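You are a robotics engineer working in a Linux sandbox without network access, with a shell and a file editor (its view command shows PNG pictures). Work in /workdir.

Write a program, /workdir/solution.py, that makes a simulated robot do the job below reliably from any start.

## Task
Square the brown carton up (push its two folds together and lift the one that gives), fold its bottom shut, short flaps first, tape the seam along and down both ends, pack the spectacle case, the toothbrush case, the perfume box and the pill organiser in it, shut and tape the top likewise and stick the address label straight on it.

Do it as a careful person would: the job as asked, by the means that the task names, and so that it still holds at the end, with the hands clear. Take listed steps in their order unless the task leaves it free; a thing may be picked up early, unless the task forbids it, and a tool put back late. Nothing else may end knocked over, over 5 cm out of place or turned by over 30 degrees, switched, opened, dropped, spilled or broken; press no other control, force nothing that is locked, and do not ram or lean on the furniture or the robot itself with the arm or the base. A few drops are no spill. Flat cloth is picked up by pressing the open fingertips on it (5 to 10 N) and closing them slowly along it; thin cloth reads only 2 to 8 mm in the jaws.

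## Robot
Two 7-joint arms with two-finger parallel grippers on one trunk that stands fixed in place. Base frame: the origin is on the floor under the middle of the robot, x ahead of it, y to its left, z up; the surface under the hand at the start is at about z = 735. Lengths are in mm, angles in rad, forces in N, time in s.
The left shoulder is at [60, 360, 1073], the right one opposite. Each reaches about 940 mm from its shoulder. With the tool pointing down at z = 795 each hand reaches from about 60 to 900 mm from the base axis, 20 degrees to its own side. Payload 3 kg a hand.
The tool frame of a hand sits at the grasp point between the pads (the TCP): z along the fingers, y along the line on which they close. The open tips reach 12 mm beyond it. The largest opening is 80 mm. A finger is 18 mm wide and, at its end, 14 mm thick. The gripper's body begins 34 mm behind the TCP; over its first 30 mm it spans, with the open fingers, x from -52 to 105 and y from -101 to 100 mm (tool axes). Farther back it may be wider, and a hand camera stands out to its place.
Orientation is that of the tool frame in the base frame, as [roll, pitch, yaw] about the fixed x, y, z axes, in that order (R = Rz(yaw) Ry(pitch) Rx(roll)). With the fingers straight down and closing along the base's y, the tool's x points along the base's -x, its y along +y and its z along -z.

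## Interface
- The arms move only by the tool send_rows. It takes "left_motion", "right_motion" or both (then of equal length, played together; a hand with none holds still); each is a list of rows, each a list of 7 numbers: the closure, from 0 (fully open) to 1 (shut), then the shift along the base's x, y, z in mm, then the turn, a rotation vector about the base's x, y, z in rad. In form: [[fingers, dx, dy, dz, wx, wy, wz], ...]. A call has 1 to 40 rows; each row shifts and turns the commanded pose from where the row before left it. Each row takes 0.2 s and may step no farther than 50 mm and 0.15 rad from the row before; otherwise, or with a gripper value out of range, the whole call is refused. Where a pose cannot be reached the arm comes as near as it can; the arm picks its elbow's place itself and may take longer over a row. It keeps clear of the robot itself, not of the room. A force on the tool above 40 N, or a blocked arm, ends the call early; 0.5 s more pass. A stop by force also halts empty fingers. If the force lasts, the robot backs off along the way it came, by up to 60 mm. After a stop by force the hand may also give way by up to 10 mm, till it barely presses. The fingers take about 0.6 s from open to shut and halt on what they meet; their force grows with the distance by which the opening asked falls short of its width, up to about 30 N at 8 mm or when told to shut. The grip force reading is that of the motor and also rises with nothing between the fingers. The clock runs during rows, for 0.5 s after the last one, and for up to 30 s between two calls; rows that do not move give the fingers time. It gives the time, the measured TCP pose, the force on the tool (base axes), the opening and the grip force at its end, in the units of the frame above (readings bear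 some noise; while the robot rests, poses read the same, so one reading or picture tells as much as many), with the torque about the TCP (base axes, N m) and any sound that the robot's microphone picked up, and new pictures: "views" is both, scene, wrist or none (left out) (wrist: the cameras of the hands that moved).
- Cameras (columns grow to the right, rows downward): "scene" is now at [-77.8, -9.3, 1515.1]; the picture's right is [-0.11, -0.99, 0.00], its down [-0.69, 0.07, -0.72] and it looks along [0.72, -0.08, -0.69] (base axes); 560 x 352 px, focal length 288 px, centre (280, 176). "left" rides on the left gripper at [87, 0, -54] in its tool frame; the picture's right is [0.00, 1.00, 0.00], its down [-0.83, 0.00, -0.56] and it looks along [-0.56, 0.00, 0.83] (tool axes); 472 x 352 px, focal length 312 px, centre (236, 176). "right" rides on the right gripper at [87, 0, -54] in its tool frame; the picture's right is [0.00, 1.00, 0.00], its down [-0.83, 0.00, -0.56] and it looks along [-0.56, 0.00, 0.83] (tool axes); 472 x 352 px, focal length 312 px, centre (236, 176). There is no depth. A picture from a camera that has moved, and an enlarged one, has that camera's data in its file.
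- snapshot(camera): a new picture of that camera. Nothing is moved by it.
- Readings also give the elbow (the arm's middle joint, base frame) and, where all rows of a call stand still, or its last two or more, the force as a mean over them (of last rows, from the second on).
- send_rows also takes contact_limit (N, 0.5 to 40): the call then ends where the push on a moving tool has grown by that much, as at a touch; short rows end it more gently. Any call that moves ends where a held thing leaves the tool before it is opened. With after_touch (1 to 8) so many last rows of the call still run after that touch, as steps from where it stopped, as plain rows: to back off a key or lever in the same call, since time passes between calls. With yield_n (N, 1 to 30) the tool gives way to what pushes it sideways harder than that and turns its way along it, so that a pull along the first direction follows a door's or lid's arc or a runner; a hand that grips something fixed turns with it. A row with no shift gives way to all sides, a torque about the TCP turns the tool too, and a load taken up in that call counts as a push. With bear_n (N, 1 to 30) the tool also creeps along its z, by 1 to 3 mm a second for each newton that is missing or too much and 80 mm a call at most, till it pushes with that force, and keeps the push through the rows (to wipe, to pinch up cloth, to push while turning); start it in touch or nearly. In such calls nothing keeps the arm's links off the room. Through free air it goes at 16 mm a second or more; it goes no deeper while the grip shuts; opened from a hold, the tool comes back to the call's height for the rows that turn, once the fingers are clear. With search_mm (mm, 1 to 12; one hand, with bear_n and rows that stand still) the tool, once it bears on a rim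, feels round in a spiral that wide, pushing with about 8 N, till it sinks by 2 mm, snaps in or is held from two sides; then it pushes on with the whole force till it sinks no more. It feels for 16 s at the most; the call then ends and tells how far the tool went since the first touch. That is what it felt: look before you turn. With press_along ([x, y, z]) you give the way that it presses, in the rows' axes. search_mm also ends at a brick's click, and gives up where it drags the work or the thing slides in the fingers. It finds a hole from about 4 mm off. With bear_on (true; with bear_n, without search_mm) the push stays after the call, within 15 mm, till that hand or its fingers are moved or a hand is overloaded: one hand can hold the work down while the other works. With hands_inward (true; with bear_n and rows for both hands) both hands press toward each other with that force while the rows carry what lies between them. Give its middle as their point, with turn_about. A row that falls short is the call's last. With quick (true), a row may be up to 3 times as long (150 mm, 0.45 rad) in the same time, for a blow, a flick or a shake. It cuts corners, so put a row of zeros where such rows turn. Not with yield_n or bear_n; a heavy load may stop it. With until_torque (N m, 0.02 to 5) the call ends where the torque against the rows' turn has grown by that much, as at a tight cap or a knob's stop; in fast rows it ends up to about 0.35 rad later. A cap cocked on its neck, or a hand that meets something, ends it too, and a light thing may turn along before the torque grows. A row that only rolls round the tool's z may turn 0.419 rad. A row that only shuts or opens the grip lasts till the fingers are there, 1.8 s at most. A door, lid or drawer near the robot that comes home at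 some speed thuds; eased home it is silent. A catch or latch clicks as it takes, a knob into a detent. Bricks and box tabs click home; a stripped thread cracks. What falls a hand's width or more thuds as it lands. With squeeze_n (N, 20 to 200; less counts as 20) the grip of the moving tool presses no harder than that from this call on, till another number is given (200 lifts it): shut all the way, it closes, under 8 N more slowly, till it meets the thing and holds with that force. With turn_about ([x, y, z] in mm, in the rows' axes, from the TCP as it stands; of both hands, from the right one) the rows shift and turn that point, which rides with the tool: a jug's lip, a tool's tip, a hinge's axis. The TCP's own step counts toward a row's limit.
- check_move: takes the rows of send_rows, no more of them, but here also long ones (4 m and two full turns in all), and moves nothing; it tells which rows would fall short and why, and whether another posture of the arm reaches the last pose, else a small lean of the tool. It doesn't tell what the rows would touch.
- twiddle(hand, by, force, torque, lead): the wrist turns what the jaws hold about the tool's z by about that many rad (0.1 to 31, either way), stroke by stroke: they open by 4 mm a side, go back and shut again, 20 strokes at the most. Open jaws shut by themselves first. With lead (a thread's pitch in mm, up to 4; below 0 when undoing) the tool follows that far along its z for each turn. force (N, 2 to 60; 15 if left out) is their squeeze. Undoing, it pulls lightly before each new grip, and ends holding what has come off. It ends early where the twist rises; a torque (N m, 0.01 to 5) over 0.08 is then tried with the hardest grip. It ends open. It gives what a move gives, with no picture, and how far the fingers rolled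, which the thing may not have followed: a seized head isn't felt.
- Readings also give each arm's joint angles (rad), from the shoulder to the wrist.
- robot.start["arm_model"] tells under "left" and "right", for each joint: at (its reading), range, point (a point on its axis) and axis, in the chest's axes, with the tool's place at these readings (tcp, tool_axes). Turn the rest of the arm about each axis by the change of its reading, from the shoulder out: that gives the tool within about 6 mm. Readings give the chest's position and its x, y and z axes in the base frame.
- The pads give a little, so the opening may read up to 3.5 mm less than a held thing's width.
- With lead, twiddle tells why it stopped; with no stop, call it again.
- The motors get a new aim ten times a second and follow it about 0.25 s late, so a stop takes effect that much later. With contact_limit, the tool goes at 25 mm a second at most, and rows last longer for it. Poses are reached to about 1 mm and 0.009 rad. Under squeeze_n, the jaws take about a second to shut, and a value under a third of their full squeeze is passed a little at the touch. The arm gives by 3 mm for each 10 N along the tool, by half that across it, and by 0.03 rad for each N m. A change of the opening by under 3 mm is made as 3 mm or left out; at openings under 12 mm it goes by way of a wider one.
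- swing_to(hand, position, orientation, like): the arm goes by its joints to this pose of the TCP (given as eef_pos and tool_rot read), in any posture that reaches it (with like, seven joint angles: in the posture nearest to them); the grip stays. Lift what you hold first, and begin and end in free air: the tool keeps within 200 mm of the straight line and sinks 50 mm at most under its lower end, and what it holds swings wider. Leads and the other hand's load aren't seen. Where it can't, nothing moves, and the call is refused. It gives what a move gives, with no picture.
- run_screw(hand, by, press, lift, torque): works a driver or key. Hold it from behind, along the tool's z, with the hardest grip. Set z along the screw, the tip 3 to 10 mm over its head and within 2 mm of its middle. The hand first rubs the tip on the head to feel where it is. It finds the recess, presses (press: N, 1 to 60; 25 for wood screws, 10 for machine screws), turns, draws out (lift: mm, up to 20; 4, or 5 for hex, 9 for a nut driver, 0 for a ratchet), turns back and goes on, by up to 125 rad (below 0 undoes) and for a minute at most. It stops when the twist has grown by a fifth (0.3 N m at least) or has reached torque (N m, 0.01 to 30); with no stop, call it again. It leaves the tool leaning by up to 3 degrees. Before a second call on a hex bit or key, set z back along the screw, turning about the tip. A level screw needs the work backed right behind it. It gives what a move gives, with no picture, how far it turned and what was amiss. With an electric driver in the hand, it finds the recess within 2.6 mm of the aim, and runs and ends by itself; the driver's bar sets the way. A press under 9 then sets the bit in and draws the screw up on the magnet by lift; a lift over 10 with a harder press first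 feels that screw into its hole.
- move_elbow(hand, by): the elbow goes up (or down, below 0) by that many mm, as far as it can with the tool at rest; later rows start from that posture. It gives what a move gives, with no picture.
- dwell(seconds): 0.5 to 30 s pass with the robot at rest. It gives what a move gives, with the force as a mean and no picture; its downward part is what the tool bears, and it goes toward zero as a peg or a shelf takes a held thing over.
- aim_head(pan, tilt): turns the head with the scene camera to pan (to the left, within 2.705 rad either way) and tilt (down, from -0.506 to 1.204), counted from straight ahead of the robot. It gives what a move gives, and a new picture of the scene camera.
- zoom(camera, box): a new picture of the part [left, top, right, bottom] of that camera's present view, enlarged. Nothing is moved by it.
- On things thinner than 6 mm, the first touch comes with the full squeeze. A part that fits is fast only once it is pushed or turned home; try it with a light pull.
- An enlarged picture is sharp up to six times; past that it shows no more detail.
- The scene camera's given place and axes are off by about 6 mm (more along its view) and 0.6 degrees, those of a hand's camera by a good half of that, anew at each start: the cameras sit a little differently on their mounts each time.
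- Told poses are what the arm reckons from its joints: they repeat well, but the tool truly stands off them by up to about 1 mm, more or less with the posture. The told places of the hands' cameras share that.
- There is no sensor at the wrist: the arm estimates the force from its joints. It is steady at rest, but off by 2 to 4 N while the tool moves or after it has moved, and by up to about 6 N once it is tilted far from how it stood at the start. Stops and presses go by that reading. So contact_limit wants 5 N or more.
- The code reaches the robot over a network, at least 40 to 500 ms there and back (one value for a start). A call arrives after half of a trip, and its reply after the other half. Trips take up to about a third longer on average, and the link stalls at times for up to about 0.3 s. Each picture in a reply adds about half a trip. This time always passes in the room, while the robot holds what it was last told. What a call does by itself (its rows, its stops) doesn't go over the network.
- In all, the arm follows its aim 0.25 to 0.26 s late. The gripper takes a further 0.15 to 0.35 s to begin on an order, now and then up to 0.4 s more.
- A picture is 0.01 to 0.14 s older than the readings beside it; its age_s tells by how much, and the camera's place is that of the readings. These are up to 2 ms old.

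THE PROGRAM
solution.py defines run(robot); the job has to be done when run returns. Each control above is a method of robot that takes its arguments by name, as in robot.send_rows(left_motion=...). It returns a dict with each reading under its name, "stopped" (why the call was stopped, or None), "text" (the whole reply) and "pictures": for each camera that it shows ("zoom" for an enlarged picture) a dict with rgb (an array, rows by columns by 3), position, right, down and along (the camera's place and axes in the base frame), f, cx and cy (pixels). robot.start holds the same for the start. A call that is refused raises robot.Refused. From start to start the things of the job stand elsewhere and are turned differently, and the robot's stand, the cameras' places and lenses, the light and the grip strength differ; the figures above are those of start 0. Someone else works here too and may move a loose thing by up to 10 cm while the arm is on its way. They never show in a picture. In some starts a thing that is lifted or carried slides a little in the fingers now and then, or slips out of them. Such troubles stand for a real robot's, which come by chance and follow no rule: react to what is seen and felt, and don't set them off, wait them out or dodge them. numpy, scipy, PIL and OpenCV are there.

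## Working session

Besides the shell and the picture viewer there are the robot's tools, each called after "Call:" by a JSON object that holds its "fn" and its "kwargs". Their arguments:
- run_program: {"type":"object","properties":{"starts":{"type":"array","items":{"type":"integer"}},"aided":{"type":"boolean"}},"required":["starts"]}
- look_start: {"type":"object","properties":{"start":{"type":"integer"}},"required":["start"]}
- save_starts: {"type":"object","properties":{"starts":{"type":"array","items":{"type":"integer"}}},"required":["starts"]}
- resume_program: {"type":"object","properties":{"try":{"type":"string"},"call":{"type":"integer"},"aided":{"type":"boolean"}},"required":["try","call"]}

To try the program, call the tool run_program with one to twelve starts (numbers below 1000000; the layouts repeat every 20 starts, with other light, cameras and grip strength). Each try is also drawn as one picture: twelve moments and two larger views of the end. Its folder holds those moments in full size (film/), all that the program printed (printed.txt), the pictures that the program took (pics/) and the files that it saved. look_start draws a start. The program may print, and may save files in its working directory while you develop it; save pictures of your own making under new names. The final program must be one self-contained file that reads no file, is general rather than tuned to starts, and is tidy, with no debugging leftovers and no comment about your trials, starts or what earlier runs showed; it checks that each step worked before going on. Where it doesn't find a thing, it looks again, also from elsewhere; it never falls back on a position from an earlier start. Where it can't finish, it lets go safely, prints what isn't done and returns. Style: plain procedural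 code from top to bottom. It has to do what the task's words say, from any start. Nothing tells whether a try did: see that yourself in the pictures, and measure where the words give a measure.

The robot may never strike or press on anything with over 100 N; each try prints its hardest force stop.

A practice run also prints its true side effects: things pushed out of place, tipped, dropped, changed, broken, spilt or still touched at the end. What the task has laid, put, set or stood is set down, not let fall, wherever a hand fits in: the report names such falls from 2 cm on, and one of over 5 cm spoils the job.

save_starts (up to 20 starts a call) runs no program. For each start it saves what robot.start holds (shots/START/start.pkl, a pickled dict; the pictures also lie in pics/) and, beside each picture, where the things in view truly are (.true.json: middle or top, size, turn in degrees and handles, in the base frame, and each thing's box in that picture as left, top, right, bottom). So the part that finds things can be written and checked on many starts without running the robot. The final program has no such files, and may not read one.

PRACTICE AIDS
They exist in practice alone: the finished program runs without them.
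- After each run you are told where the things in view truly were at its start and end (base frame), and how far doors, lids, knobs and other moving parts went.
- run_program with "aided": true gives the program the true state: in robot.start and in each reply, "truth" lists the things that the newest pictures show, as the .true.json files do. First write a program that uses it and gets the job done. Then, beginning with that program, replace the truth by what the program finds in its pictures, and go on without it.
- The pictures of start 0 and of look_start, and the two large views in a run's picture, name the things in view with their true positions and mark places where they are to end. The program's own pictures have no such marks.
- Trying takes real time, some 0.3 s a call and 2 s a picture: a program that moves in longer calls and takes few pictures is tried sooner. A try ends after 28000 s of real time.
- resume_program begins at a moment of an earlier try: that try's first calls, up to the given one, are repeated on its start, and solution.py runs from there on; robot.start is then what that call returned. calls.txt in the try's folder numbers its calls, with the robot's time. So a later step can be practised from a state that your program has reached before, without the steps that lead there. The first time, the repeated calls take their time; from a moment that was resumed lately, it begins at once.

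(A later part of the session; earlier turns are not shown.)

View /workdir/m.png

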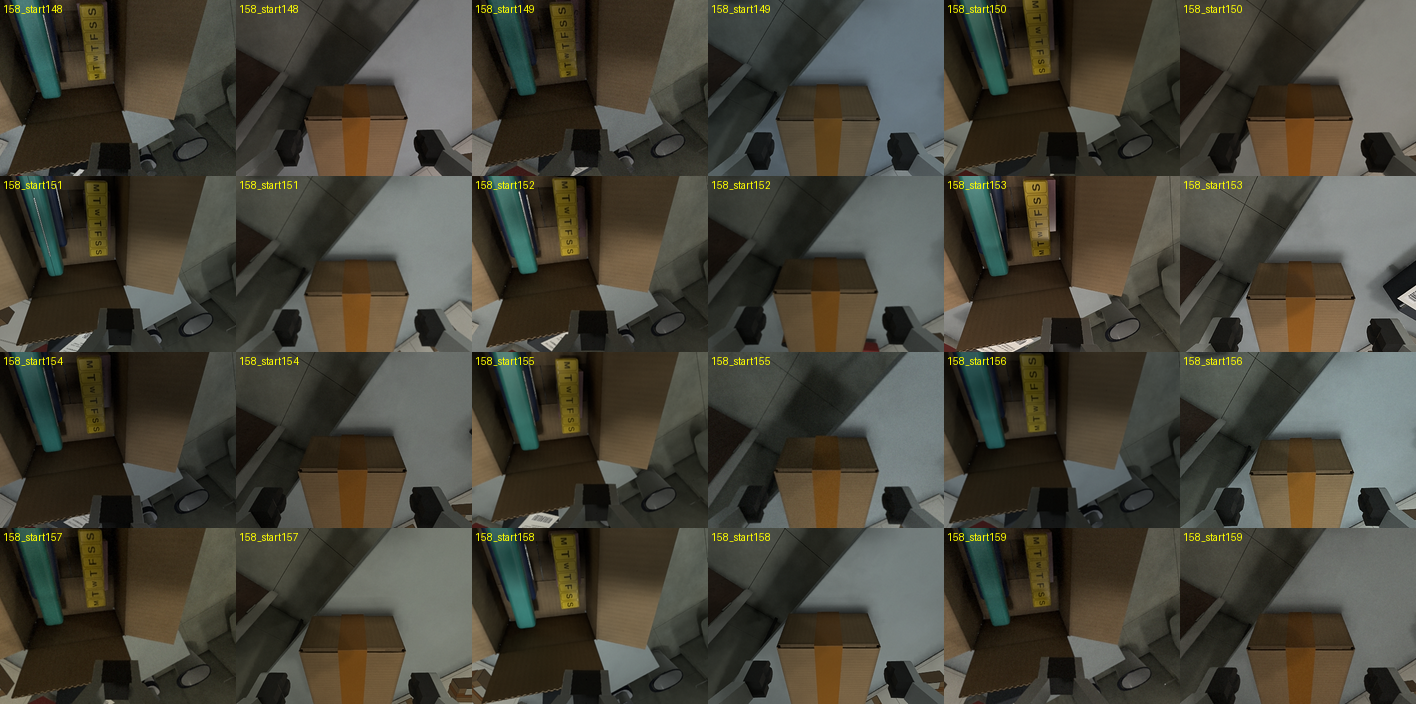

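View /workdir/runs/158_start152/film.png

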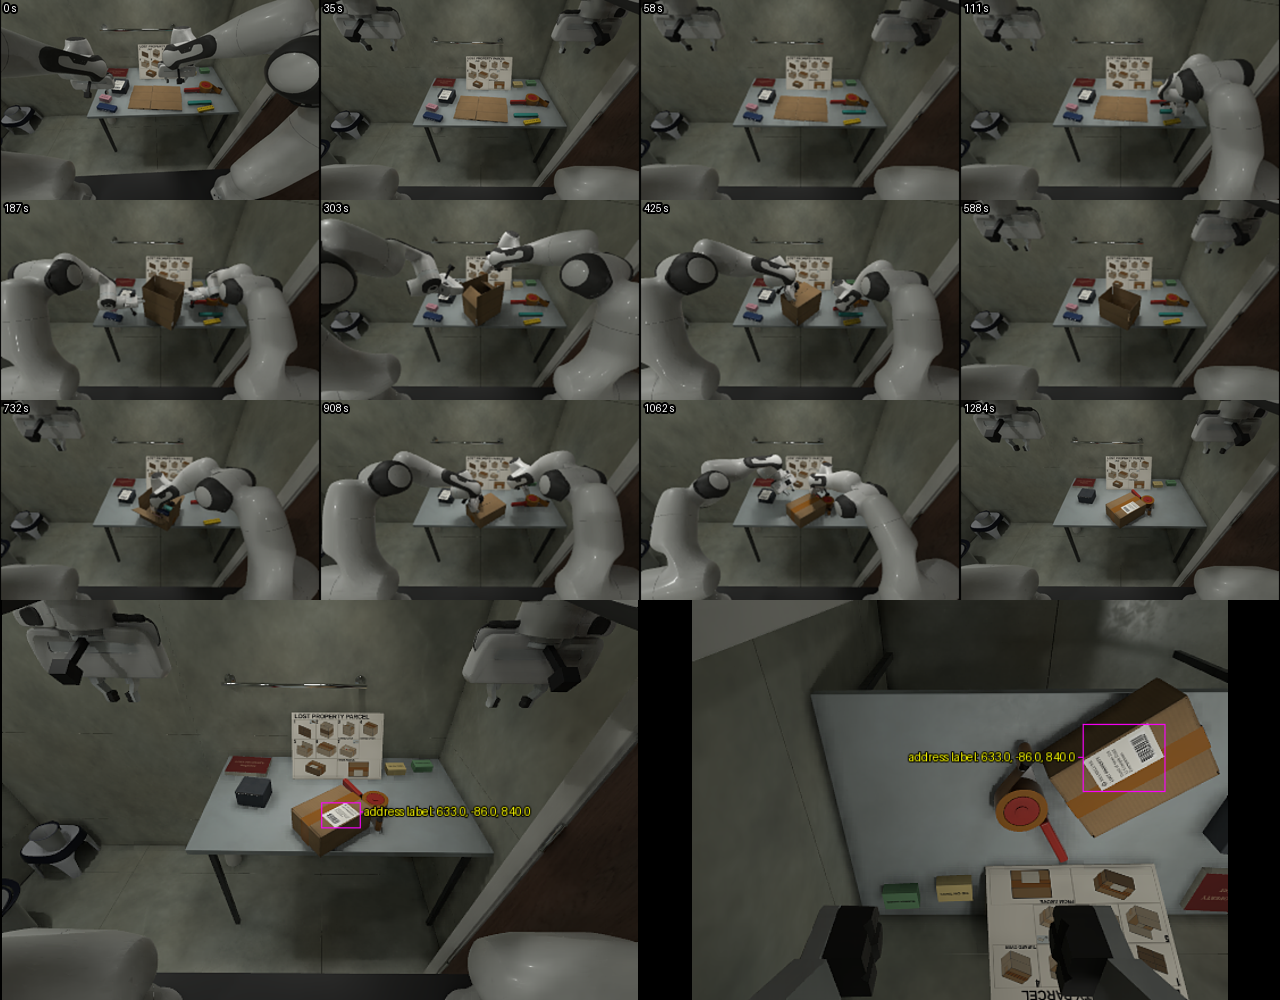

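```bash
cd /workdir && wc -l src/*; cat src/h_steps.py
```

```text
  100 src/a_base.py
  119 src/b_kin.py
   83 src/c_models.py
  198 src/d_see.py
  235 src/e_routes.py
  243 src/f_move.py
  175 src/g_look.py
  651 src/h_steps.py
   92 src/i_label.py
   28 src/z_run.py
 1924 total
# ---------------------------------------------------------------- loose things

def survey():
    """Find the table and the things on it, and measure on the flat carton how the cameras sit on their mounts."""
    for hand in HANDS:
        swing_straight(hand, REST)
    S['head'] = make_view('scene', call('aim_head', pan=0, tilt=.72)['pictures']['scene'])
    S['table'] = table_edges(S['head'])
    set_white([S['head']])
    flat = locate('flat carton')
    views = [view for hand in HANDS for view in views_round(hand, flat, ((80, 1060), (140, 1130), (195, 1080)))]
    views.append(zoom_view(flat, TABLE, 330))
    flat, match = fit(flat_carton, flat, (50, 50, 20), 'carton', views, (25, 14, 8, 4, 4), ('scene',) + HANDS)
    if match < .7:
        S['mount'] = {camera: np.zeros(6) for camera in S['mount']}
        raise RuntimeError('the pictures of the flat carton disagree')
    note('flat carton', flat)
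    S['table'] = table_edges(S['head'])
    for name in (*ITEMS, 'tape gun', 'label'):
        locate(name)


def moved(name, before, after, slack):
    """Whether two places of a thing differ by more than the hands allow for."""
    return np.linalg.norm((after - before)[:2]) > 2.5 * slack or abs(wrap(after[2] - before[2])) > (3 if name in ITEMS else 1.5) * slack


def approach(name, routes_to, slack=1):
    """Bring the hands to the beginning of routes to a thing, till it is seen from there to lie where they expect it."""
    for look in range(6):
        before, upset = S['place'][name], S['upset']
        routes = {hand: enter(hand, choices) for hand, choices in routes_to(before).items()}
        there = {hand: joints(hand) for hand in routes}
        changed = moved(name, before, locate(name, *routes), slack * max(1, look / 2)) or S['upset'] != upset
        if not changed and all(np.allclose(joints(hand), q, atol=.02) for hand, q in there.items()):
            return routes
    raise RuntimeError('the %s does not keep still' % name)


def reach(routes):
    """Move where nothing should be in the way."""
    if move(routes, 5, contact_limit=9):
        raise RuntimeError('something is in the way of the fingers')


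def ways_down(name, hand, ends):
    """The ways down to the best of these (drawback, waypoint) at an item: those that are in reach and have room."""
    ways = [(min(room(swept(way), things(name)), wall_gap(hand, postures(hand, *end[:2])).max(initial=-99), 4) - drawback, way)
            for drawback, end in ends if in_reach(hand, raised(end, 225 * UP)) for way in [[raised(end, 120 * UP), end]]]
    return [way for merit, way in ways if merit > max(merit for merit, _ in ways) - .2]


def grasps(name, hand, place):
    """Ways down to an item's long sides: the plain ones, or else with the fingers less open, aside or leaning."""
    _, width, height = S['size'][name]
    along, across = heading(place[2])
    away = unit((place - SHOULDER[hand]) * vec(1, 1, 0))
    choices = product(((24, 0), (14, 0), (24, 5), (24, -5)), (0 * UP, .18 * across, -.18 * across, .19 * away, .37 * away), (along, -along))
    return {hand: ways_down(name, hand, [
        ((24 - spare + abs(aside)) / 20 + 6 * np.linalg.norm(lean),
         tip_at(vec(place[0], place[1], TABLE + height - 13) + across * aside, lean - UP, side, 1 - (width + spare) / 80))
        for (spare, aside), lean, side in choices])}


def slide(name, goal, routes_to):
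    """Slide a thing to goal under the fingertips of the hand that routes_to brings over it."""
    (hand, route), = approach(name, routes_to).items()
    reach({hand: route[1:]})
    shift(hand, -25 * UP, step=2, contact_limit=7)
    bear_down(hand, 8)
    shift(hand, (goal - S['place'][name]) * vec(1, 1, 0), step=4, bear_n=8, press_along=[0, 0, -1])
    lift_off(hand, 150 * UP)
    note(name, goal)
    rest(hand)


def better_place(name, gap):
    """The nearest place for an item that is on the table, clear of the wall and the other things and has a wide gap(shift)."""
    def least(by):
        corners = S['boxes'][name][0] + by
        inside = min(corners[:, 0].min() - near, corners[:, 1].mean() - right - 125, left - corners[:, 1].max())
        return min(gap(by), room(specks(S['boxes'][name]), things(name), by) - 13, inside + 5)

    near, right, left = S['table']
    return roomiest(S['place'][name], range(-100, 61, 10), range(-120, 121, 10), least)


def slide_free(name, hand):
    """Slide an item out from among its neighbours, to where the hand has room to grasp it."""
    def routes_to(place):
        top, across = vec(place[0], place[1], TABLE + height + 17), heading(place[2])[1]
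        return {hand: ways_down(name, hand, [(6 * abs(lean), tip_at(top, across * lean - UP, across * side, .45))
                                             for lean in (0, .3, -.3, .6, -.6) for side in (1, -1)])}

    rest(hand)
    glance()
    (x, y, yaw), (_, width, height) = S['place'][name], S['size'][name]
    grasp = tip_at(vec(x, y, TABLE + height - 13), -UP, heading(yaw)[0], 1 - (width + 24) / 80)
    route, body, others = [raised(grasp, 120 * UP), grasp], specks(S['boxes'][name]), things(name)
    hands = swept(route), swept(other_way(route))
    goal = better_place(name, lambda by: min(max(room(balls, others, by) for balls in hands), 30 + 3 * room(body, others, by / 2)))
    slide(name, goal, routes_to)


def hand_for(name):
    return HANDS[int(S['place'][name][1] < np.mean(S['table'][1:]))]


def take(name):
    """Lift an item a little with the hand on its side of the table. Gives that hand and its pose at the grasp."""
    hand = hand_for(name)
    for overlap in (4, 15, np.inf):
        above, grasp = approach(name, partial(grasps, name, hand))[hand]
        if room(swept([above, grasp]), things(name)) > -overlap and not go(hand, grasp, step=5, contact_limit=9):
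            grip(hand, 1., squeeze_n=20)
            S['held'][hand] = grasp[:2]
            del S['boxes'][name]
            shift(hand, 55 * UP, step=12)
            if S[hand + '_width'] < min(S['size'][name]) - 6:
                raise RuntimeError('the fingers missed the ' + name)
            return hand, grasp[:2]
        go(hand, above, step=15)
        slide_free(name, hand)
    raise RuntimeError('the fingers find no room at the ' + name)


def clear_away(name, needed):
    """Put an item aside if it lies within the balls that are needed."""
    if name not in S['boxes']:
        locate(name)
    for _ in range(3):
        if room(needed, S['boxes'][name]) > 3:
            return
        goal = better_place(name, lambda by: room(needed, S['boxes'][name], -by))
        hand, grasp = take(name)
        by = (goal - S['place'][name]) * vec(1, 1, 0)
        shift(hand, by, step=25)
        set_down(hand, raised(grasp, by))
        note(name, goal)
        shift(hand, 65 * UP)
        locate(name, hand)
        rest(hand)
    raise RuntimeError('there is no room for the ' + name)


# ---------------------------------------------------------------- the carton

def holding_plan(place):
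    """The cost of taping the carton at a place, and the left arm's posture beside the way of the right one."""
    poses = dense([way for ways in taping_routes(place, S['upright']).values() for way in ways])[::2]
    taping, q, _ = plan('right', [poses], like=TAPING_POSTURE)
    if q is None:
        return np.inf, None
    arm = [np.c_[arm_balls('right', q), ARM_RADII] for q in track('right', q, poses)[:, 0]]
    holding, q, _ = plan('left', [[hold(place, S['upright'], True, 0)]], np.vstack(arm + [hand_balls(*p)[[6, 18, 22]] for p in poses]))
    return taping + holding, q


def closing_site():
    """Where both arms can shut and tape the carton, clear of the feeder, the tape gun, the wall and the table's edge."""
    near, right, _ = S['table']
    upright = S['upright']
    least = near + (70 if upright else 90)
    x = max(least, 685, 0 if upright else min(near + 115, 710))
    wish = vec(x, np.clip(max(S['place']['tape gun'][1] + 290, right + 605), np.interp(x, [700, 730], [-95, -25]), -20), 126)
    parts = closing_routes(wish, upright, SPREAD if upright else TUCKED).values()
    routes = [[way for part in parts for way in part.get(hand, ())] for hand in HANDS] + [[hold(wish, upright, True, 0)]]
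    if not upright:
        routes += [turning_route(hand, wish, wish)[:4] for hand in HANDS]
    balls = np.vstack([swept(route) for route in routes] + [footprint(wish)])
    boxes = [*S['boxes']['label'], *S['boxes']['tape gun']]
    site = roomiest(wish, np.arange(0, max(least - x, -40) - 1, -10), range(-40, 31, 10), lambda by: room(balls, boxes, by))
    return min((site + vec(0, 0, spin) for spin in (0, -3, 3)), key=lambda place: holding_plan(place + vec(5, -5, 0))[0])


def footprint(place):
    """Balls round the table's part in which the standing carton turns."""
    return np.array([(place[0] + 140 * cos(a), place[1] + 140 * sin(a), TABLE + 12, 12) for a in range(0, 360, 8)])


def over_flat(flat):
    """The right hand's ways down to the middle of the flat carton."""
    press = tip_at(vec(flat[0], flat[1], TABLE + 25), -UP, heading(flat[2] + 180)[0], 0.)
    route = [raised(press, 150 * UP), press]
    return {'right': [route, other_way(route)]}


def make_room(site):
    """Slide the flat carton and shift the items till the hands have room to square it up and stand it at site."""
    def hands(flat, stages):
        return np.vstack([swept([way for _, routes in squaring_routes(flat, site)[stages] for way in routes[hand]]) for hand in HANDS])

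    for _ in range(5):
        goal = flat = locate('flat carton')
        at_folds, fixed = hands(flat, slice(6)), [*S['boxes']['label'], *S['boxes']['tape gun']]
        if room(at_folds, fixed) < 2:
            xs = np.arange(0, np.clip(S['table'][0] + 70 - flat[0], -70, -1), -10)
            goal = roomiest(flat, xs, range(-50, 51, 10), lambda by: room(at_folds, fixed, by))
        cramped = (goal != flat).any()
        needed = [hands(goal, slice(None)), footprint(site)] + [specks(flat_carton(*goal)) + vec(0, 0, 0, 8)] * int(cramped)
        for place in pulling_places(S['place']['tape gun']):
            needed += [hand_balls(*at_gun(place, 0, .38)), specks(gun(*place)) + vec(0, 0, 0, 12)]
        for name in ITEMS:
            attempt(clear_away, name, np.vstack(needed))
        if not cramped:
            return
        slide('flat carton', goal, over_flat)
    raise RuntimeError('there is no room at the folds')


def square_up():
    """Push the folds together, open the carton and stand it on its top flaps."""
    def routes_to(flat):
        return {hand: [[way for _, routes in squaring_routes(flat, site) for way in routes[hand]]] for hand in HANDS}

    def play(first, last):
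        for step, routes in stages[first:last]:
            move(routes, step)

    site = S['site'] = vec(*closing_site()[:2], 64)
    make_room(site)
    approach('flat carton', routes_to)
    stages = squaring_routes(S['place']['flat carton'], site)
    play(0, 1)
    reach(stages[1][1])
    play(2, 6)
    if S['left_contact_force'][1] - S['right_contact_force'][1] < 2:
        raise RuntimeError('the carton did not open')
    S['held'] = dict.fromkeys(HANDS)
    play(6, 8)
    for upend in (25, 45, 65, 90):
        stages = squaring_routes(S['place']['flat carton'], site, upend)
        move({hand: route[-1:] for hand, route in stages[8][1].items()}, angle=.08)
        # The carton may twist ahead between the fingertips, and then it stands upright sooner.
        if upend < 90 and measure_tilt(upend - 90) > max(upend - 78, -22):
            break
    play(9, None)
    S['held'] = {}
    del S['boxes']['flat carton']
    S['place']['carton'], S['boxes']['carton'] = site, carton(*site)
    rest()


def confirm(flaps):
    """Make sure, with the hands about to touch it, that the carton still stands where it was measured."""
    before = S['place']['carton']
    change = measure_carton(flaps)[0] - before
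    if np.linalg.norm(change[:2]) > 10 or abs(wrap(change[2])) > 5:
        raise RuntimeError('the carton has been moved')
    S['place']['carton'] = before


def bend_square():
    """Push the folds together once more where the carton has sprung back too far."""
    angle = 127
    for _ in range(4):
        place, _ = drag(S['site'], OPEN, 30)
        if S['shear'] < 5:
            return
        routes = {hand: enter(hand, [bending_route(hand, place, S['shear'], S['site'], angle)]) for hand in HANDS}
        confirm(OPEN)
        for part, step in ((slice(1, 2), 25), (slice(2, 5), 6), (slice(5, 6), 45)):
            move({hand: route[part] for hand, route in routes.items()}, step, .04)
        S['place']['carton'], S['boxes']['carton'] = S['site'], carton(*S['site'])
        rest()
        angle += 4
    raise RuntimeError('the carton does not stay square')


def tuck_short_flaps():
    place, _ = measure_carton(OPEN)
    if plan('left', [tucking_route('left', place, 1)])[0] > 20:
        place, _ = drag(vec(*S['site'][:2], 80), OPEN, 20)
    routes = min(({hand: tucking_route(hand, place, side) for hand in HANDS} for side in (1, -1)),
                 key=lambda routes: sum(plan(hand, [route])[0] for hand, route in routes.items()))
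    for hand, route in routes.items():
        enter(hand, [route])
    confirm(OPEN)
    move(routes, 20)
    rest()
    measure_carton(TUCKED)


def drag(goal, flaps, slack=10):
    """Drag the carton by a flap that stands up, till it is within slack of goal."""
    for _ in range(4):
        place, angles = measure_carton(flaps)
        if np.linalg.norm((goal - place)[:2]) < slack and abs(wrap(goal[2] - place[2])) < .3 * slack:
            return place, angles
        routes = dragging_routes(place, S['shear'], goal, S['upright'])
        hand = min(HANDS, key=lambda hand: plan(hand, routes)[0])
        route = enter(hand, routes)
        confirm(flaps)
        go(hand, route[1], step=20)
        grip(hand, 1.)
        go(hand, *route[2:-2], step=15, angle=.08)
        grip(hand, .4)
        go(hand, route[-1])
        S['place']['carton'] = goal
        S['boxes']['carton'] = carton(*goal, *flaps, upright=S['upright'])
        rest(hand)
    raise RuntimeError('the carton does not follow the hand')


def fold():
    """Shut the upper flaps, the short ones first, and leave the left hand holding them down."""
    upright = S['upright']
    place, flaps = drag(closing_site(), SPREAD if upright else TUCKED)
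    parts = closing_routes(place, upright, flaps)
    for hand in HANDS:
        enter(hand, [[way for part in parts.values() for way in part.get(hand, ())]])
    confirm(flaps)
    move(parts['shorts'], 10)
    move(parts['hold shorts'], 6)
    move(parts['reach long'], 20)
    if not 1.5 < grip('left', 1.) < 8:
        raise RuntimeError('the fingers missed the long flap')
    for name, step in (('first long', 6), ('cross over', 30), ('second long', 8)):
        move(parts[name], step)
    grip('left', .75)
    for name, step in (('let go', 10), ('press', 6), ('reach seam', 20), ('take over', 4), ('shift', 30), ('press again', 3)):
        move(parts[name], step)
    shift('left', 20 * UP)
    shift('left', heading(place[2])[0] * 80 + 100 * UP)
    hold_seam(measure_carton(SHUT)[0])
    shift('right', 130 * UP)
    rest('right')
    if measure_carton(SHUT)[1].min() < 78:
        raise RuntimeError('the flaps are not shut')


def hold_seam(place):
    """Hold the flaps down with the left hand, in a posture that will leave the right arm room to tape."""
    def at(beside, height):
        return hold(place, S['upright'], beside, height)

    u, w = heading(place[2])
    above = raised(at(False, 120), u * 60 + w * 40)
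    q = holding_plan(place)[1]
    if q is None:
        raise RuntimeError('the carton stands out of reach')
    swing('left', track('left', q, dense([at(True, 0), at(True, 35), at(False, 35), at(False, 0), above]))[-1, 0])
    go('left', at(False, 30), at(False, 4), step=20)
    bear_down('left', 18)
    S['beside'] = False


# ---------------------------------------------------------------- taping

def at_gun(place, height, closure, grasp='taping', roll=None):
    """The right hand's waypoint over the tape gun, rolled about the handle where it would not reach upright."""
    seat, facing = GRASPS[grasp]
    roll = gun_roll(place, grasp) if roll is None else roll
    frame = turn(UP, place[2]) @ turn(vec(1, 0, 0), roll * -np.sign(sin(place[2])))
    return stand(seat + UP * (GUN_HEIGHT + roll / 5), *place) + height * frame[:, 2], frame @ facing, closure


def gun_roll(place, grasp='taping'):
    return next((roll for roll in range(0, 40, 4) if in_reach('right', at_gun(place, 0, 0., grasp, roll))), 40)


def pulling_places(place):
    """The places by which the tape gun is pulled nearer, till the upright hand reaches it."""
    places = [place]
    while gun_roll(places[-1] + vec(8, 0, 0) * (len(places) > 1)):
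        places.append(places[-1] - vec(8, 0, 0))
    return places


def pulling_route(place, grasp):
    """The way of the grasped tape gun over the table: a little nearer from afar, else to where the upright hand reaches it."""
    change = pulling_places(S.get('home', place))[-1] - place
    change = vec(-90, 0, 0) if grasp == 'far' else vec(*change[:2], wrap(change[2], 360))
    return [at_gun(stage, 0, 1., grasp) for stage in np.linspace(place, place + change, int(np.linalg.norm(change) / 8) + 2)]


def gun_routes(place):
    """Choose the first grasp that suits the way the tape gun lies and needs little roll. Gives the way down and on from there."""
    choices = {None: ('taping', 'pulling', 'far'), 'standing': ('roll',)}.get(S['upset'], ('butt', 'pulling'))
    grasp = S['grasp'] = min(choices, key=lambda grasp: max(gun_roll(place, grasp), 20))
    heights = (170, 70, max(S['lift'], 0) - 6) if S['upset'] and grasp != 'roll' else (170, 50, 0)
    route = [at_gun(place, height, 0. if grasp == 'roll' else .38, grasp) for height in heights]
    if grasp == 'roll':
        route += [(route[2][0] + vec(-30, 0, 60), route[2][1], 1.)]
    elif grasp == 'butt':
        route += hanging_route(place, 1)[1:]
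    elif S['upset'] or gun_roll(place):
        route += pulling_route(place, grasp)[1:]
    return {'right': [route]}


def hub():
    """The pixels that the red hub of the tape roll fills in the right hand's picture."""
    red = mask(hand_view('right'), 'red')[:240].astype(np.uint8)
    outlines = cv2.findContours(cv2.morphologyEx(red, cv2.MORPH_OPEN, np.ones((7, 7), np.uint8)), cv2.RETR_EXTERNAL, cv2.CHAIN_APPROX_SIMPLE)[0]
    filled = np.zeros_like(red)
    if outlines:
        cv2.fillConvexPoly(filled, cv2.convexHull(max(outlines, key=cv2.contourArea)), 1)
    return filled > 0


def gun_slipped():
    now = hub()
    return (now ^ S['hub']).sum() > .1 * (now | S['hub']).sum()


def grasp_gun():
    """Grasp the tape gun; at its butt only lightly, so that it can swing. Gives the way it has to go before it can be used."""
    route = approach('tape gun', gun_routes)['right']
    S.setdefault('home', S['place']['tape gun'])
    if go('right', *route[1:3], step=5, contact_limit=9):
        go('right', route[0], step=25)
        for name in ITEMS:
            if name in S['boxes'] and hand_for(name) == 'right':
                locate(name, 'right')
                clear_away(name, hand_balls(*route[2]))
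        raise RuntimeError('something was in the way of the fingers')
    if abs(grip('right', 1., squeeze_n=20 if S['grasp'] == 'butt' else 200) - (56 if S['grasp'] == 'roll' else 26)) > 10:
        raise RuntimeError('the fingers missed the tape gun')
    S['hub'], S['held']['right'] = hub(), route[2][:2]
    return route[3:]


def release_gun():
    """Let the tape gun go and look how it lies."""
    del S['held']['right']
    for closure in [0.] if S['grasp'] == 'roll' else [.62, .38]:
        grip('right', closure, squeeze_n=200)
    if S['upset']:
        shift('right', -70 * S['aim']['right'][1][:, 2], step=8)
    shift('right', (110 if S['upset'] else 170) * UP)
    note('tape gun', pulling_places(S['home'])[-1])
    return locate('tape gun', 'right')


def take_gun():
    """Lift the tape gun in an upright grasp, for which it may first have to be laid flat or pulled nearer."""
    for _ in range(6):
        if 'home' in S:
            measure_carton(SHUT)
            locate('tape gun')
        way = grasp_gun()
        if not way:
            shift('right', 10 * UP, step=3)
            return shift('right', 80 * UP, step=15)
        goal = pulling_places(S['home'])[-1]
        go('right', *way, step=12 if S['grasp'] == 'butt' else 5, angle=.04)
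        if S['grasp'] == 'butt':
            go('right', *enter('right', [hanging_route(goal, -1 if S['upset'] == 'overturned' else 1)[::-1]]), step=8)
        elif S['grasp'] == 'roll':
            go('right', *enter('right', [tipping_route(goal)]), step=5, contact_limit=10)
        release_gun()
    raise RuntimeError('the tape gun cannot be taken up')


def lay_gun_down():
    """Lay the tape gun where it was first taken; the table levels it if it has tipped in the fingers."""
    if 'right' not in S['held']:
        take_gun()
    heights = (200, 130, 0) if gun_slipped() else (90, 30, 0)
    go('right', enter('right', [[at_gun(S['home'], height, 1.) for height in heights]])[1], step=15)
    go('right', at_gun(S['home'], -3, 1.), step=3, contact_limit=14)
    change = release_gun() - S['home']
    if np.linalg.norm(change[:2]) > 20 or abs(wrap(change[2], 360)) > 12 or S['upset']:
        raise RuntimeError('the tape gun does not lie where it should')


def put_gun_back():
    if 'home' in S:
        lay_gun_down()
        del S['home']
        rest('right')


def press_roller(start, toward, give):
    """Press the roller on the card, from start on, till the arm gives by so many mm. Gives the shift that this took."""
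    def lag():
        (aim, wanted), (p, R) = S['aim']['right'], pose('right')
        return (aim - p + (wanted - R) @ facing.T @ (ROLLER - seat)) @ toward

    seat, facing = GRASPS['taping']
    go('right', start, step=5, angle=.06)
    free = lag()
    for _ in range(6):
        missing = give - (lag() - free)
        if missing < .7:
            break
        shift('right', toward * min(missing, give), step=3)
    return S['aim']['right'][0] - start[0]


def roll_strip():
    """Roll the tape gun over the seam and both ends while the left hand keeps the flaps down."""
    def roll(name, by, step):
        go('right', *[raised(way, by) for way in parts[name]], step=step, angle=.06)

    bear_down('left', 18)
    take_gun()
    upright, place = S['upright'], S['place']['carton']
    parts, u = taping_routes(place, upright), heading(place[2])[0]
    enter('right', [[way for ways in parts.values() for way in ways]], like=TAPING_POSTURE)
    bear_down('left', 18)
    if gun_slipped() or go('right', *parts['come'], step=5, contact_limit=14) or gun_slipped():
        go('right', parts['come'][0], step=20)
        lay_gun_down()
        raise RuntimeError('the tape gun does not sit in the fingers as it should')
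    roll('first end', press_roller(parts['first end'][0], u, 6), 4)
    roll('first edge', 0, 5)
    down = press_roller(parts['seam'][0], -UP, 4)
    roll('seam', down, 8)
    if not S['beside']:
        lift_off('left', 45 * UP)
        go('left', hold(place, upright, True, 35), hold(place, upright, True, 3), step=25)
        S['beside'] = True
    bear_down('left', 18)
    roll('rest of seam', down, 12)
    roll('second edge', 0, 6)
    roll('second end', press_roller(parts['second end'][0], -u, 6), 5)
    roll('leave', 0, 25)


def contrast(view, line):
    """How much redder the card is on the seam's line than beside it, at these (distances along it, heights)."""
    at = carton_axes(S['place']['carton'], S['upright'])[2]
    across = np.arange(-60, 61, 2)
    points = np.array([[at(a, b, h) for b in across] for a, h in line])
    colours = sample(cv2.GaussianBlur(view['rgb'], (0, 0), 1), project(view, points)[0])
    redness = np.log((colours[..., 0] + 3) / (colours[..., 2] + 3))
    return np.median(redness[:, abs(across) < 15], 1) - np.median(redness[:, abs(across) > 33], 1)


def seam_contrast():
    return contrast(zoom_view(S['place']['carton'], TABLE + RIM[S['upright']], 220), [(a, 3) for a in range(-110, 111, 10)])


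def taped():
    """Whether there is tape, which is redder than the card, all along the seam and well down both ends."""
    u, w, at = carton_axes(S['place']['carton'], S['upright'])
    contrasts = [seam_contrast()]
    for hand, end in zip(HANDS, (1, -1)):
        enter(hand, [[(at(a * end, 0, h), tool(w * lean - UP, u * end), 0.)]
                     for a, h, lean in ((220, 130, 0), (200, 90, 0), (170, 60, 0), (190, 80, .45))])
        contrasts.append(contrast(hand_view(hand), [(end * (HALF_LONG + CARD), h) for h in range(-15, -46, -10)]))
        rest(hand)
    return np.concatenate(contrasts).min() > .1


def tape():
    """Tape the flaps that the left hand holds shut, once more if the strip has gaps."""
    for _ in range(3):
        attempt(roll_strip, hands=['right'], tries=4)
        lift_off('left', 70 * UP + 40 * heading(S['place']['carton'][2])[1])
        try:
            attempt(put_gun_back, hands=['right'])
        except RuntimeError as trouble:
            print('Leaving the tape gun for later, because', trouble)
            let_go('right')
        rest('left')
        place, flaps = measure_carton(SHUT)
        if flaps.min() < 78:
            break
        if taped():
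            return
        hold_seam(place)
    raise RuntimeError('the tape does not hold')


# ---------------------------------------------------------------- packing

def packing_site():
    """Where the carton can be turned over and spread open within the left arm's reach, and leaves room above the items."""
    def gap(by):
        return min(room(hands, boxes, by) + 8, room(body, palms, by), 4 * (752 - np.linalg.norm((wish + by - SHOULDER['left'])[:2])))

    near, right, left = S['table']
    wish = vec(max(675, near + 55), min((left + right) / 2 + 110, -10), 59)
    routes = [route for hand in HANDS for route in (turning_route(hand, S['place']['carton'], wish)[-4:], spreading_route(hand, wish, True))]
    hands, body = np.vstack([swept(route) for route in routes]), specks(carton(*wish, *SPREAD, upright=True))
    boxes = things('carton')
    palms = boxes + [stand([block((-52, -107, 55), (52, 107, 200))], *S['place'][name])[0] for name in ITEMS if name in S['boxes']]
    return roomiest(wish, np.arange(0, max(near + 55 - wish[0], -30) - 1, -10), range(-70, 121, 10), gap)


def turn_over():
    """Turn the carton onto its taped bottom between both hands, unless it stands so already."""
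    place, _ = measure_carton(OPEN if S['upright'] else SHUT)
    if S['upright'] or np.median(seam_contrast()) < .4:
        S['upright'] = True
        return measure_carton(OPEN)
    glance()
    goal = S['site'] = packing_site()
    routes = {hand: turning_route(hand, place, goal) for hand in HANDS}
    for hand, route in routes.items():
        enter(hand, [route])
    confirm(SHUT)
    for first, last, step, angle in ((1, 2, 20, .14), (2, 3, 4, .14), (3, 5, 8, .04), (5, -4, 45, .14), (-4, -3, 10, .14),
                                     (-3, -2, 3, .14), (-2, -1, 3, .14), (-1, None, 30, .14)):
        S['held'] = dict.fromkeys(HANDS * (first in (3, 5, -4, -3)))
        move({hand: route[first:last] for hand, route in routes.items()}, step, angle)
    S['upright'], S['place']['carton'] = True, goal
    S['boxes']['carton'] = carton(*goal, upright=True)
    rest()
    measure_carton(OPEN)


def spread():
    """Bend the long flaps outward, so that the hands can reach into the carton."""
    place, _ = measure_carton(OPEN)
    routes = {hand: enter(hand, [route, other_way(route)]) for hand in HANDS for route in [spreading_route(hand, place, True)]}
    confirm(OPEN)
    move(routes, 12)
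    S['boxes']['carton'] = carton(*place, *SPREAD, upright=True)
    rest()
    if measure_carton(SPREAD)[1][::2].max() > -50:
        raise RuntimeError('the long flaps do not stay out')


def drops(name, place):
    """Ways down into the carton for an item: the first two lie side by side, the others on top of them."""
    index = list(ITEMS).index(name)
    lane, lean = (38, -40)[index % 2], (15, 12)[index // 2]
    depth = (42 + (HALF_WIDE - abs(lane)) * sin(lean)) / cos(lean)
    u, w, at = carton_axes(place, True)
    ends = [tip_at(at(0, lane, -depth) - 10 * side, w * np.sign(lane) * sin(lean) - UP * cos(lean), side, 1.) for side in (u, -u)]
    return [[raised(end, 200 * UP), end] for end in ends]


def lies_inside(name, place):
    """Whether a hand's camera sees the item in the carton."""
    hand = hand_for(name)
    enter(hand, drops(name, place))
    view = hand_view(hand)
    rest(hand)
    mouth = brick(*place, (2 * HALF_LONG, 2 * HALF_WIDE, RIM[True]))
    scale = project(view, mouth[0].mean(0))[1] / view['f']
    return (mask(view, name) & (silhouette(view, mouth) > 0)).sum() * scale ** 2 > .2 * np.prod(S['size'][name][:2])


def pack(name):
    place, _ = drag(S['site'], SPREAD, 25)
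    if name not in S['boxes']:
        if lies_inside(name, place):
            return
        locate(name)
    hand, _ = take(name)
    shift(hand, 170 * UP)
    set_down(hand, enter(hand, drops(name, place))[1])
    if not lies_inside(name, place):
        raise RuntimeError('the %s is not in the carton' % name)
```

```bash
cd /workdir && cat src/f_move.py src/z_run.py
```

```text
# ---------------------------------------------------------------- moving

def call(name, **arguments):
    try:
        reply = getattr(S['robot'], name)(**arguments)
    except S['robot'].Refused as refusal:
        raise RuntimeError('%s was refused: %s' % (name, refusal))
    S.update(reply)
    if 'left the tool' in (reply.get('stopped') or ''):
        S['held'] = {}
    return reply


def pose(hand):
    return vec(*S[hand + '_eef_pos']), Rotation.from_euler('xyz', S[hand + '_tool_rot']).as_matrix()


def joints(hand):
    return vec(*S[hand + '_joint angles'])


def other(hand):
    return HANDS[hand == 'left']


def move(routes, step=45, angle=.14, **options):
    """Play the hands' routes together. True if it ended at a touch that was asked for; any other stop is an error."""
    rows, aim = {hand: [] for hand in routes}, dict(S['aim'])
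    for ways in zip(*routes.values()):
        changes = {}
        for hand, way in zip(routes, ways):
            changes[hand] = np.r_[way[0] - aim[hand][0], Rotation.from_matrix(way[1] @ aim[hand][1].T).as_rotvec()]
            aim[hand] = way[:2]
            S['closure'][hand] = way[2] if len(way) > 2 else S['closure'][hand]
        n = int(max(max(np.linalg.norm(c[:3]) / step, np.linalg.norm(c[3:]) / angle) for c in changes.values()) - 1e-6) + 1
        for hand in routes:
            rows[hand] += [np.r_[S['closure'][hand], changes[hand] / n].tolist()] * n
    count = len(rows[hand])
    for part in np.array_split(np.arange(count), (count + 39) // 40):
        stopped = call('send_rows', **{hand + '_motion': rows[hand][part[0]:part[-1] + 1] for hand in routes}, **options)['stopped']
        if stopped:
            break
    for hand in routes:
        S['aim'][hand] = pose(hand) if stopped or 'bear_n' in options else aim[hand]
    if stopped and 'as much as was asked' not in stopped:
        raise RuntimeError('a move was stopped: ' + stopped)
    return bool(stopped)


def go(hand, *route, **options):
    return move({hand: route}, **options)


def shift(hand, by, **options):
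    return go(hand, raised(S['aim'][hand], by), **options)


def grip(hand, closure, **options):
    go(hand, (*S['aim'][hand], closure), **options)
    return S[hand + '_width']


def bear_down(hand, force):
    """Press down and keep the push while the other hand works."""
    go(hand, *[S['aim'][hand]] * 8, bear_n=force, press_along=[0, 0, -1], bear_on=True)


def lift_off(hand, by):
    """End such a push."""
    shift(hand, by, step=15)
    S['aim'][hand] = pose(hand)


def crowding(gap, wanted):
    return 10 * np.clip(1 - gap / wanted, 0, None) ** 2


def room_boxes():
    """The wall to the right of the table and the door frame that stands out from it."""
    near, right, _ = S['table']
    return [block((-500, right - 500, 0), (1500, right - 15, 2500)), block((-500, right - 500, 0), (near + 10, right + 105, 2500))]


def wall_gap(hand, q):
    return (distance(arm_balls(hand, q), room_boxes()) - ARM_RADII).min(-1)


def mind_wall(hand, path):
    if wall_gap(hand, path).min() < -10:
        raise RuntimeError('the wall leaves the %s arm no room' % hand)


def strain(hand, q, avoid=()):
    """How near the postures come to the joints' limits, the room, the things and the balls to avoid."""
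    margin = np.minimum(q - LIMITS[:, 0], LIMITS[:, 1] - q)
    margin[..., 3] = np.minimum(margin[..., 3], q[..., 3] - .45)
    balls = arm_balls(hand, q)
    boxes = room_boxes() + [box for name in ('carton', 'label') for box in S['boxes'].get(name, ())]
    gap = np.minimum(distance(balls, boxes), balls[..., 2] - TABLE - 45) - ARM_RADII
    cost = crowding(margin, .35).sum(-1) + crowding(gap.min(-1), 30)
    if len(avoid):
        squares = (balls ** 2).sum(-1)[..., None] - 2 * balls @ avoid[:, :3].T + (avoid[:, :3] ** 2).sum(1)
        cost += crowding(((np.sqrt(np.maximum(squares, 0)) - avoid[:, 3]).min(-1) - ARM_RADII).min(-1), 50)
    return cost


def plan(hand, routes, avoid=(), like=None):
    """The easiest of the routes, as (cost, the posture to begin it in, route)."""
    best = (np.inf, None, None)
    for route in routes:
        poses = dense(route)
        q = postures(hand, *poses[0])
        if len(q):
            path = track(hand, q, poses)
            miss = np.linalg.norm(chain(hand, path)[-1][0] - np.array([p for p, _ in poses])[:, None], axis=-1)
            cost = (strain(hand, path, avoid) + miss ** 2).max(0)
            if like is None:
                cost += .5 * (path[..., 1:3] ** 2).sum(-1).mean(0) + .05 * ((q - REST) ** 2).sum(1)
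            else:
                cost += 10 * ((q - like) ** 2).sum(1)
            if cost.min() < best[0]:
                best = (cost.min(), q[cost.argmin()], route)
    return best


def swing_straight(hand, q, splits=3):
    """Go to a posture by the joints, in halves where the whole way is refused."""
    p, R = chain(hand, q)[-1]
    try:
        reply = call('swing_to', hand=hand, position=p.tolist(), orientation=Rotation.from_matrix(R).as_euler('xyz').tolist(), like=q.tolist())
    except RuntimeError:
        if not splits:
            raise
        swing_straight(hand, (joints(hand) + q) / 2, splits - 1)
        return swing_straight(hand, q, splits - 1)
    S['aim'][hand] = pose(hand)
    if reply['stopped']:
        raise RuntimeError('a swing was stopped: ' + reply['stopped'])


def swing(hand, q):
    """Go to a posture: along a flat arch with a load, and by a detour upward or inward if the direct way comes near something."""
    def nearest(q, goal):
        return np.clip(track(hand, q, between(chain(hand, q)[-1], goal, 40, .15))[-1, 0], LIMITS[:, 0] + .1, LIMITS[:, 1] - .1)

    def detours(by):
        first, last = [nearest(end, raised(chain(hand, end)[-1], by)) for end in (now, q)]
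        return [[last, q], [first, q], [first, last, q], [first, REST, last, q]]

    def cost(way):
        path = np.vstack([np.linspace(a, b, 14)[1:] for a, b in zip([now] + way, way)])
        fingers = np.vstack([hand_balls(p, R) for p, R in zip(*chain(hand, path)[-1])])
        apart = np.linalg.norm(fingers[:, None, :3] - arm[:, :3], axis=-1) - fingers[:, 3:] - arm[:, 3]
        return strain(hand, path, arm).max() + crowding(min(room(fingers, boxes), apart.min()), 30)

    now = joints(hand)
    if np.abs(q - now).max() < .02:
        return
    arm = np.vstack([np.c_[arm_balls(other(hand), joints(other(hand))), ARM_RADII], hand_balls(*pose(other(hand)))])
    boxes = room_boxes() + things()
    ways = [[q], *detours(120 * UP), [REST, q]]
    if wall_gap(hand, np.linspace(now, q, 9)).min() < 10:
        ways += detours(vec(0, 120, 60))
    costs = [cost(way) + .5 * len(way) for way in ways]
    if hand in S['held']:
        line = [within_reach(hand, raised(p, 40 * UP)) for p in between(chain(hand, now)[-1], chain(hand, q)[-1], 150, .5)]
        ways.append([nearest(start, goal) for start, goal in zip(np.linspace(now, q, len(line) + 1)[1:], line[:-1])] + [q])
        costs.append(cost(ways[-1]) - 10)
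    for posture in ways[np.argmin(costs)]:
        mind_wall(hand, np.linspace(joints(hand), posture, 9)[2:])
        if np.abs(posture - joints(hand)).max() > .01:
            swing_straight(hand, posture)


def enter(hand, routes, **options):
    """Swing to the beginning of the easiest route and give that route."""
    cost, q, route = plan(hand, routes, **options)
    if cost > 100:
        raise RuntimeError('out of the reach of the %s arm' % hand)
    mind_wall(hand, track(hand, q, dense(route)))
    swing(hand, q)
    go(hand, route[0])
    return route


def rest(*hands):
    for hand in hands or HANDS:
        swing(hand, REST)


def set_down(hand, there):
    """Lower what a hand holds till it touches or is there, let it go and go up again."""
    above = S['aim'][hand]
    if go(hand, raised(there, 32 * UP), step=5, contact_limit=10):
        raise RuntimeError('something is in the way of what the hand holds')
    go(hand, raised(there, -3 * UP), step=3, contact_limit=6)
    del S['held'][hand]
    grip(hand, 1 - (S[hand + '_width'] + 10) / 80, squeeze_n=200)
    go(hand, above, step=25)


def let_go(*hands):
    """Set down what these hands still hold, open them and take them out of the way, as far as each of these can be done."""
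    def lower_carton():
        move({hand: [raised(S['aim'][hand], (TABLE + 70 - S['aim'][hand][0][2]) * UP)] for hand in HANDS}, 5, contact_limit=10)

    def put_back(hand):
        grasp = S['held'][hand]
        shift(hand, 100 * UP, step=20)
        set_down(hand, enter(hand, [[raised(grasp, 200 * UP), grasp]])[1])

    def withdraw(hand):
        S['held'].pop(hand, None)
        grip(hand, min(S['closure'][hand], .7), squeeze_n=200)
        if S['aim'][hand][0][2] < TABLE + 330:
            shift(hand, 10 * UP - 45 * S['aim'][hand][1][:, 2], step=10)
            shift(hand, 90 * UP, step=25)

    for hand in hands:
        S['aim'][hand] = pose(hand)
    if len(S['held']) == 2:
        parts = [(lower_carton,)]
    else:
        parts = [(put_back, hand) for hand in hands if hand in S['held'] and S[hand + '_width'] > 5]
    for part, *arguments in parts + [(part, hand) for part in (withdraw, rest) for hand in hands]:
        try:
            part(*arguments)
        except RuntimeError as trouble:
            print('While letting go,', trouble)


def attempt(step, *arguments, hands=HANDS, tries=3):
    """Do a step; where it goes wrong, let go with these hands and begin it again."""
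    for _ in range(tries - 1):
        try:
            return step(*arguments)
        except RuntimeError as trouble:
            print('Trying again, because', trouble)
            let_go(*hands)
            glance()
    return step(*arguments)


# ---------------------------------------------------------------- the job

def begin(robot):
    S.update(robot.start, robot=robot, place={}, boxes={}, size={name: size for name, (size, _) in ITEMS.items()},
             white={}, held={}, upset=None, upright=False,
             mount={camera: np.zeros(6) for camera in ('scene',) + HANDS}, closure=dict.fromkeys(HANDS, 0.))
    S['aim'] = {hand: pose(hand) for hand in HANDS}


# What is to be done, how often it may be begun, and the step with its arguments.
STEPS = [('find the things', 2, survey), ('open the carton', 3, square_up), ('square the carton up', 2, bend_square),
         ('bend the short bottom flaps in', 2, tuck_short_flaps),
         ('fold the bottom shut', 3, fold), ('tape the bottom', 1, tape), ('turn the carton over', 2, turn_over),
         ('spread the top flaps', 2, spread), *[('pack the ' + name, 4, pack, name) for name in ITEMS],
         ('fold the top shut', 3, fold), ('tape the top', 1, tape),
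         ('lay the label on', 3, lay_label), ('press the label down straight', 2, press_label), ('put the tape gun back', 2, put_gun_back)]


def run(robot):
    begin(robot)
    for done, (_, tries, *step) in enumerate(STEPS):
        try:
            attempt(*step, tries=tries)
        except Exception as trouble:
            print('Stopping, because', trouble)
            print('Not done:', '; '.join(step[0] for step in STEPS[done:]))
            return let_go(*HANDS)
    print('The carton is packed, taped and labelled.')
```

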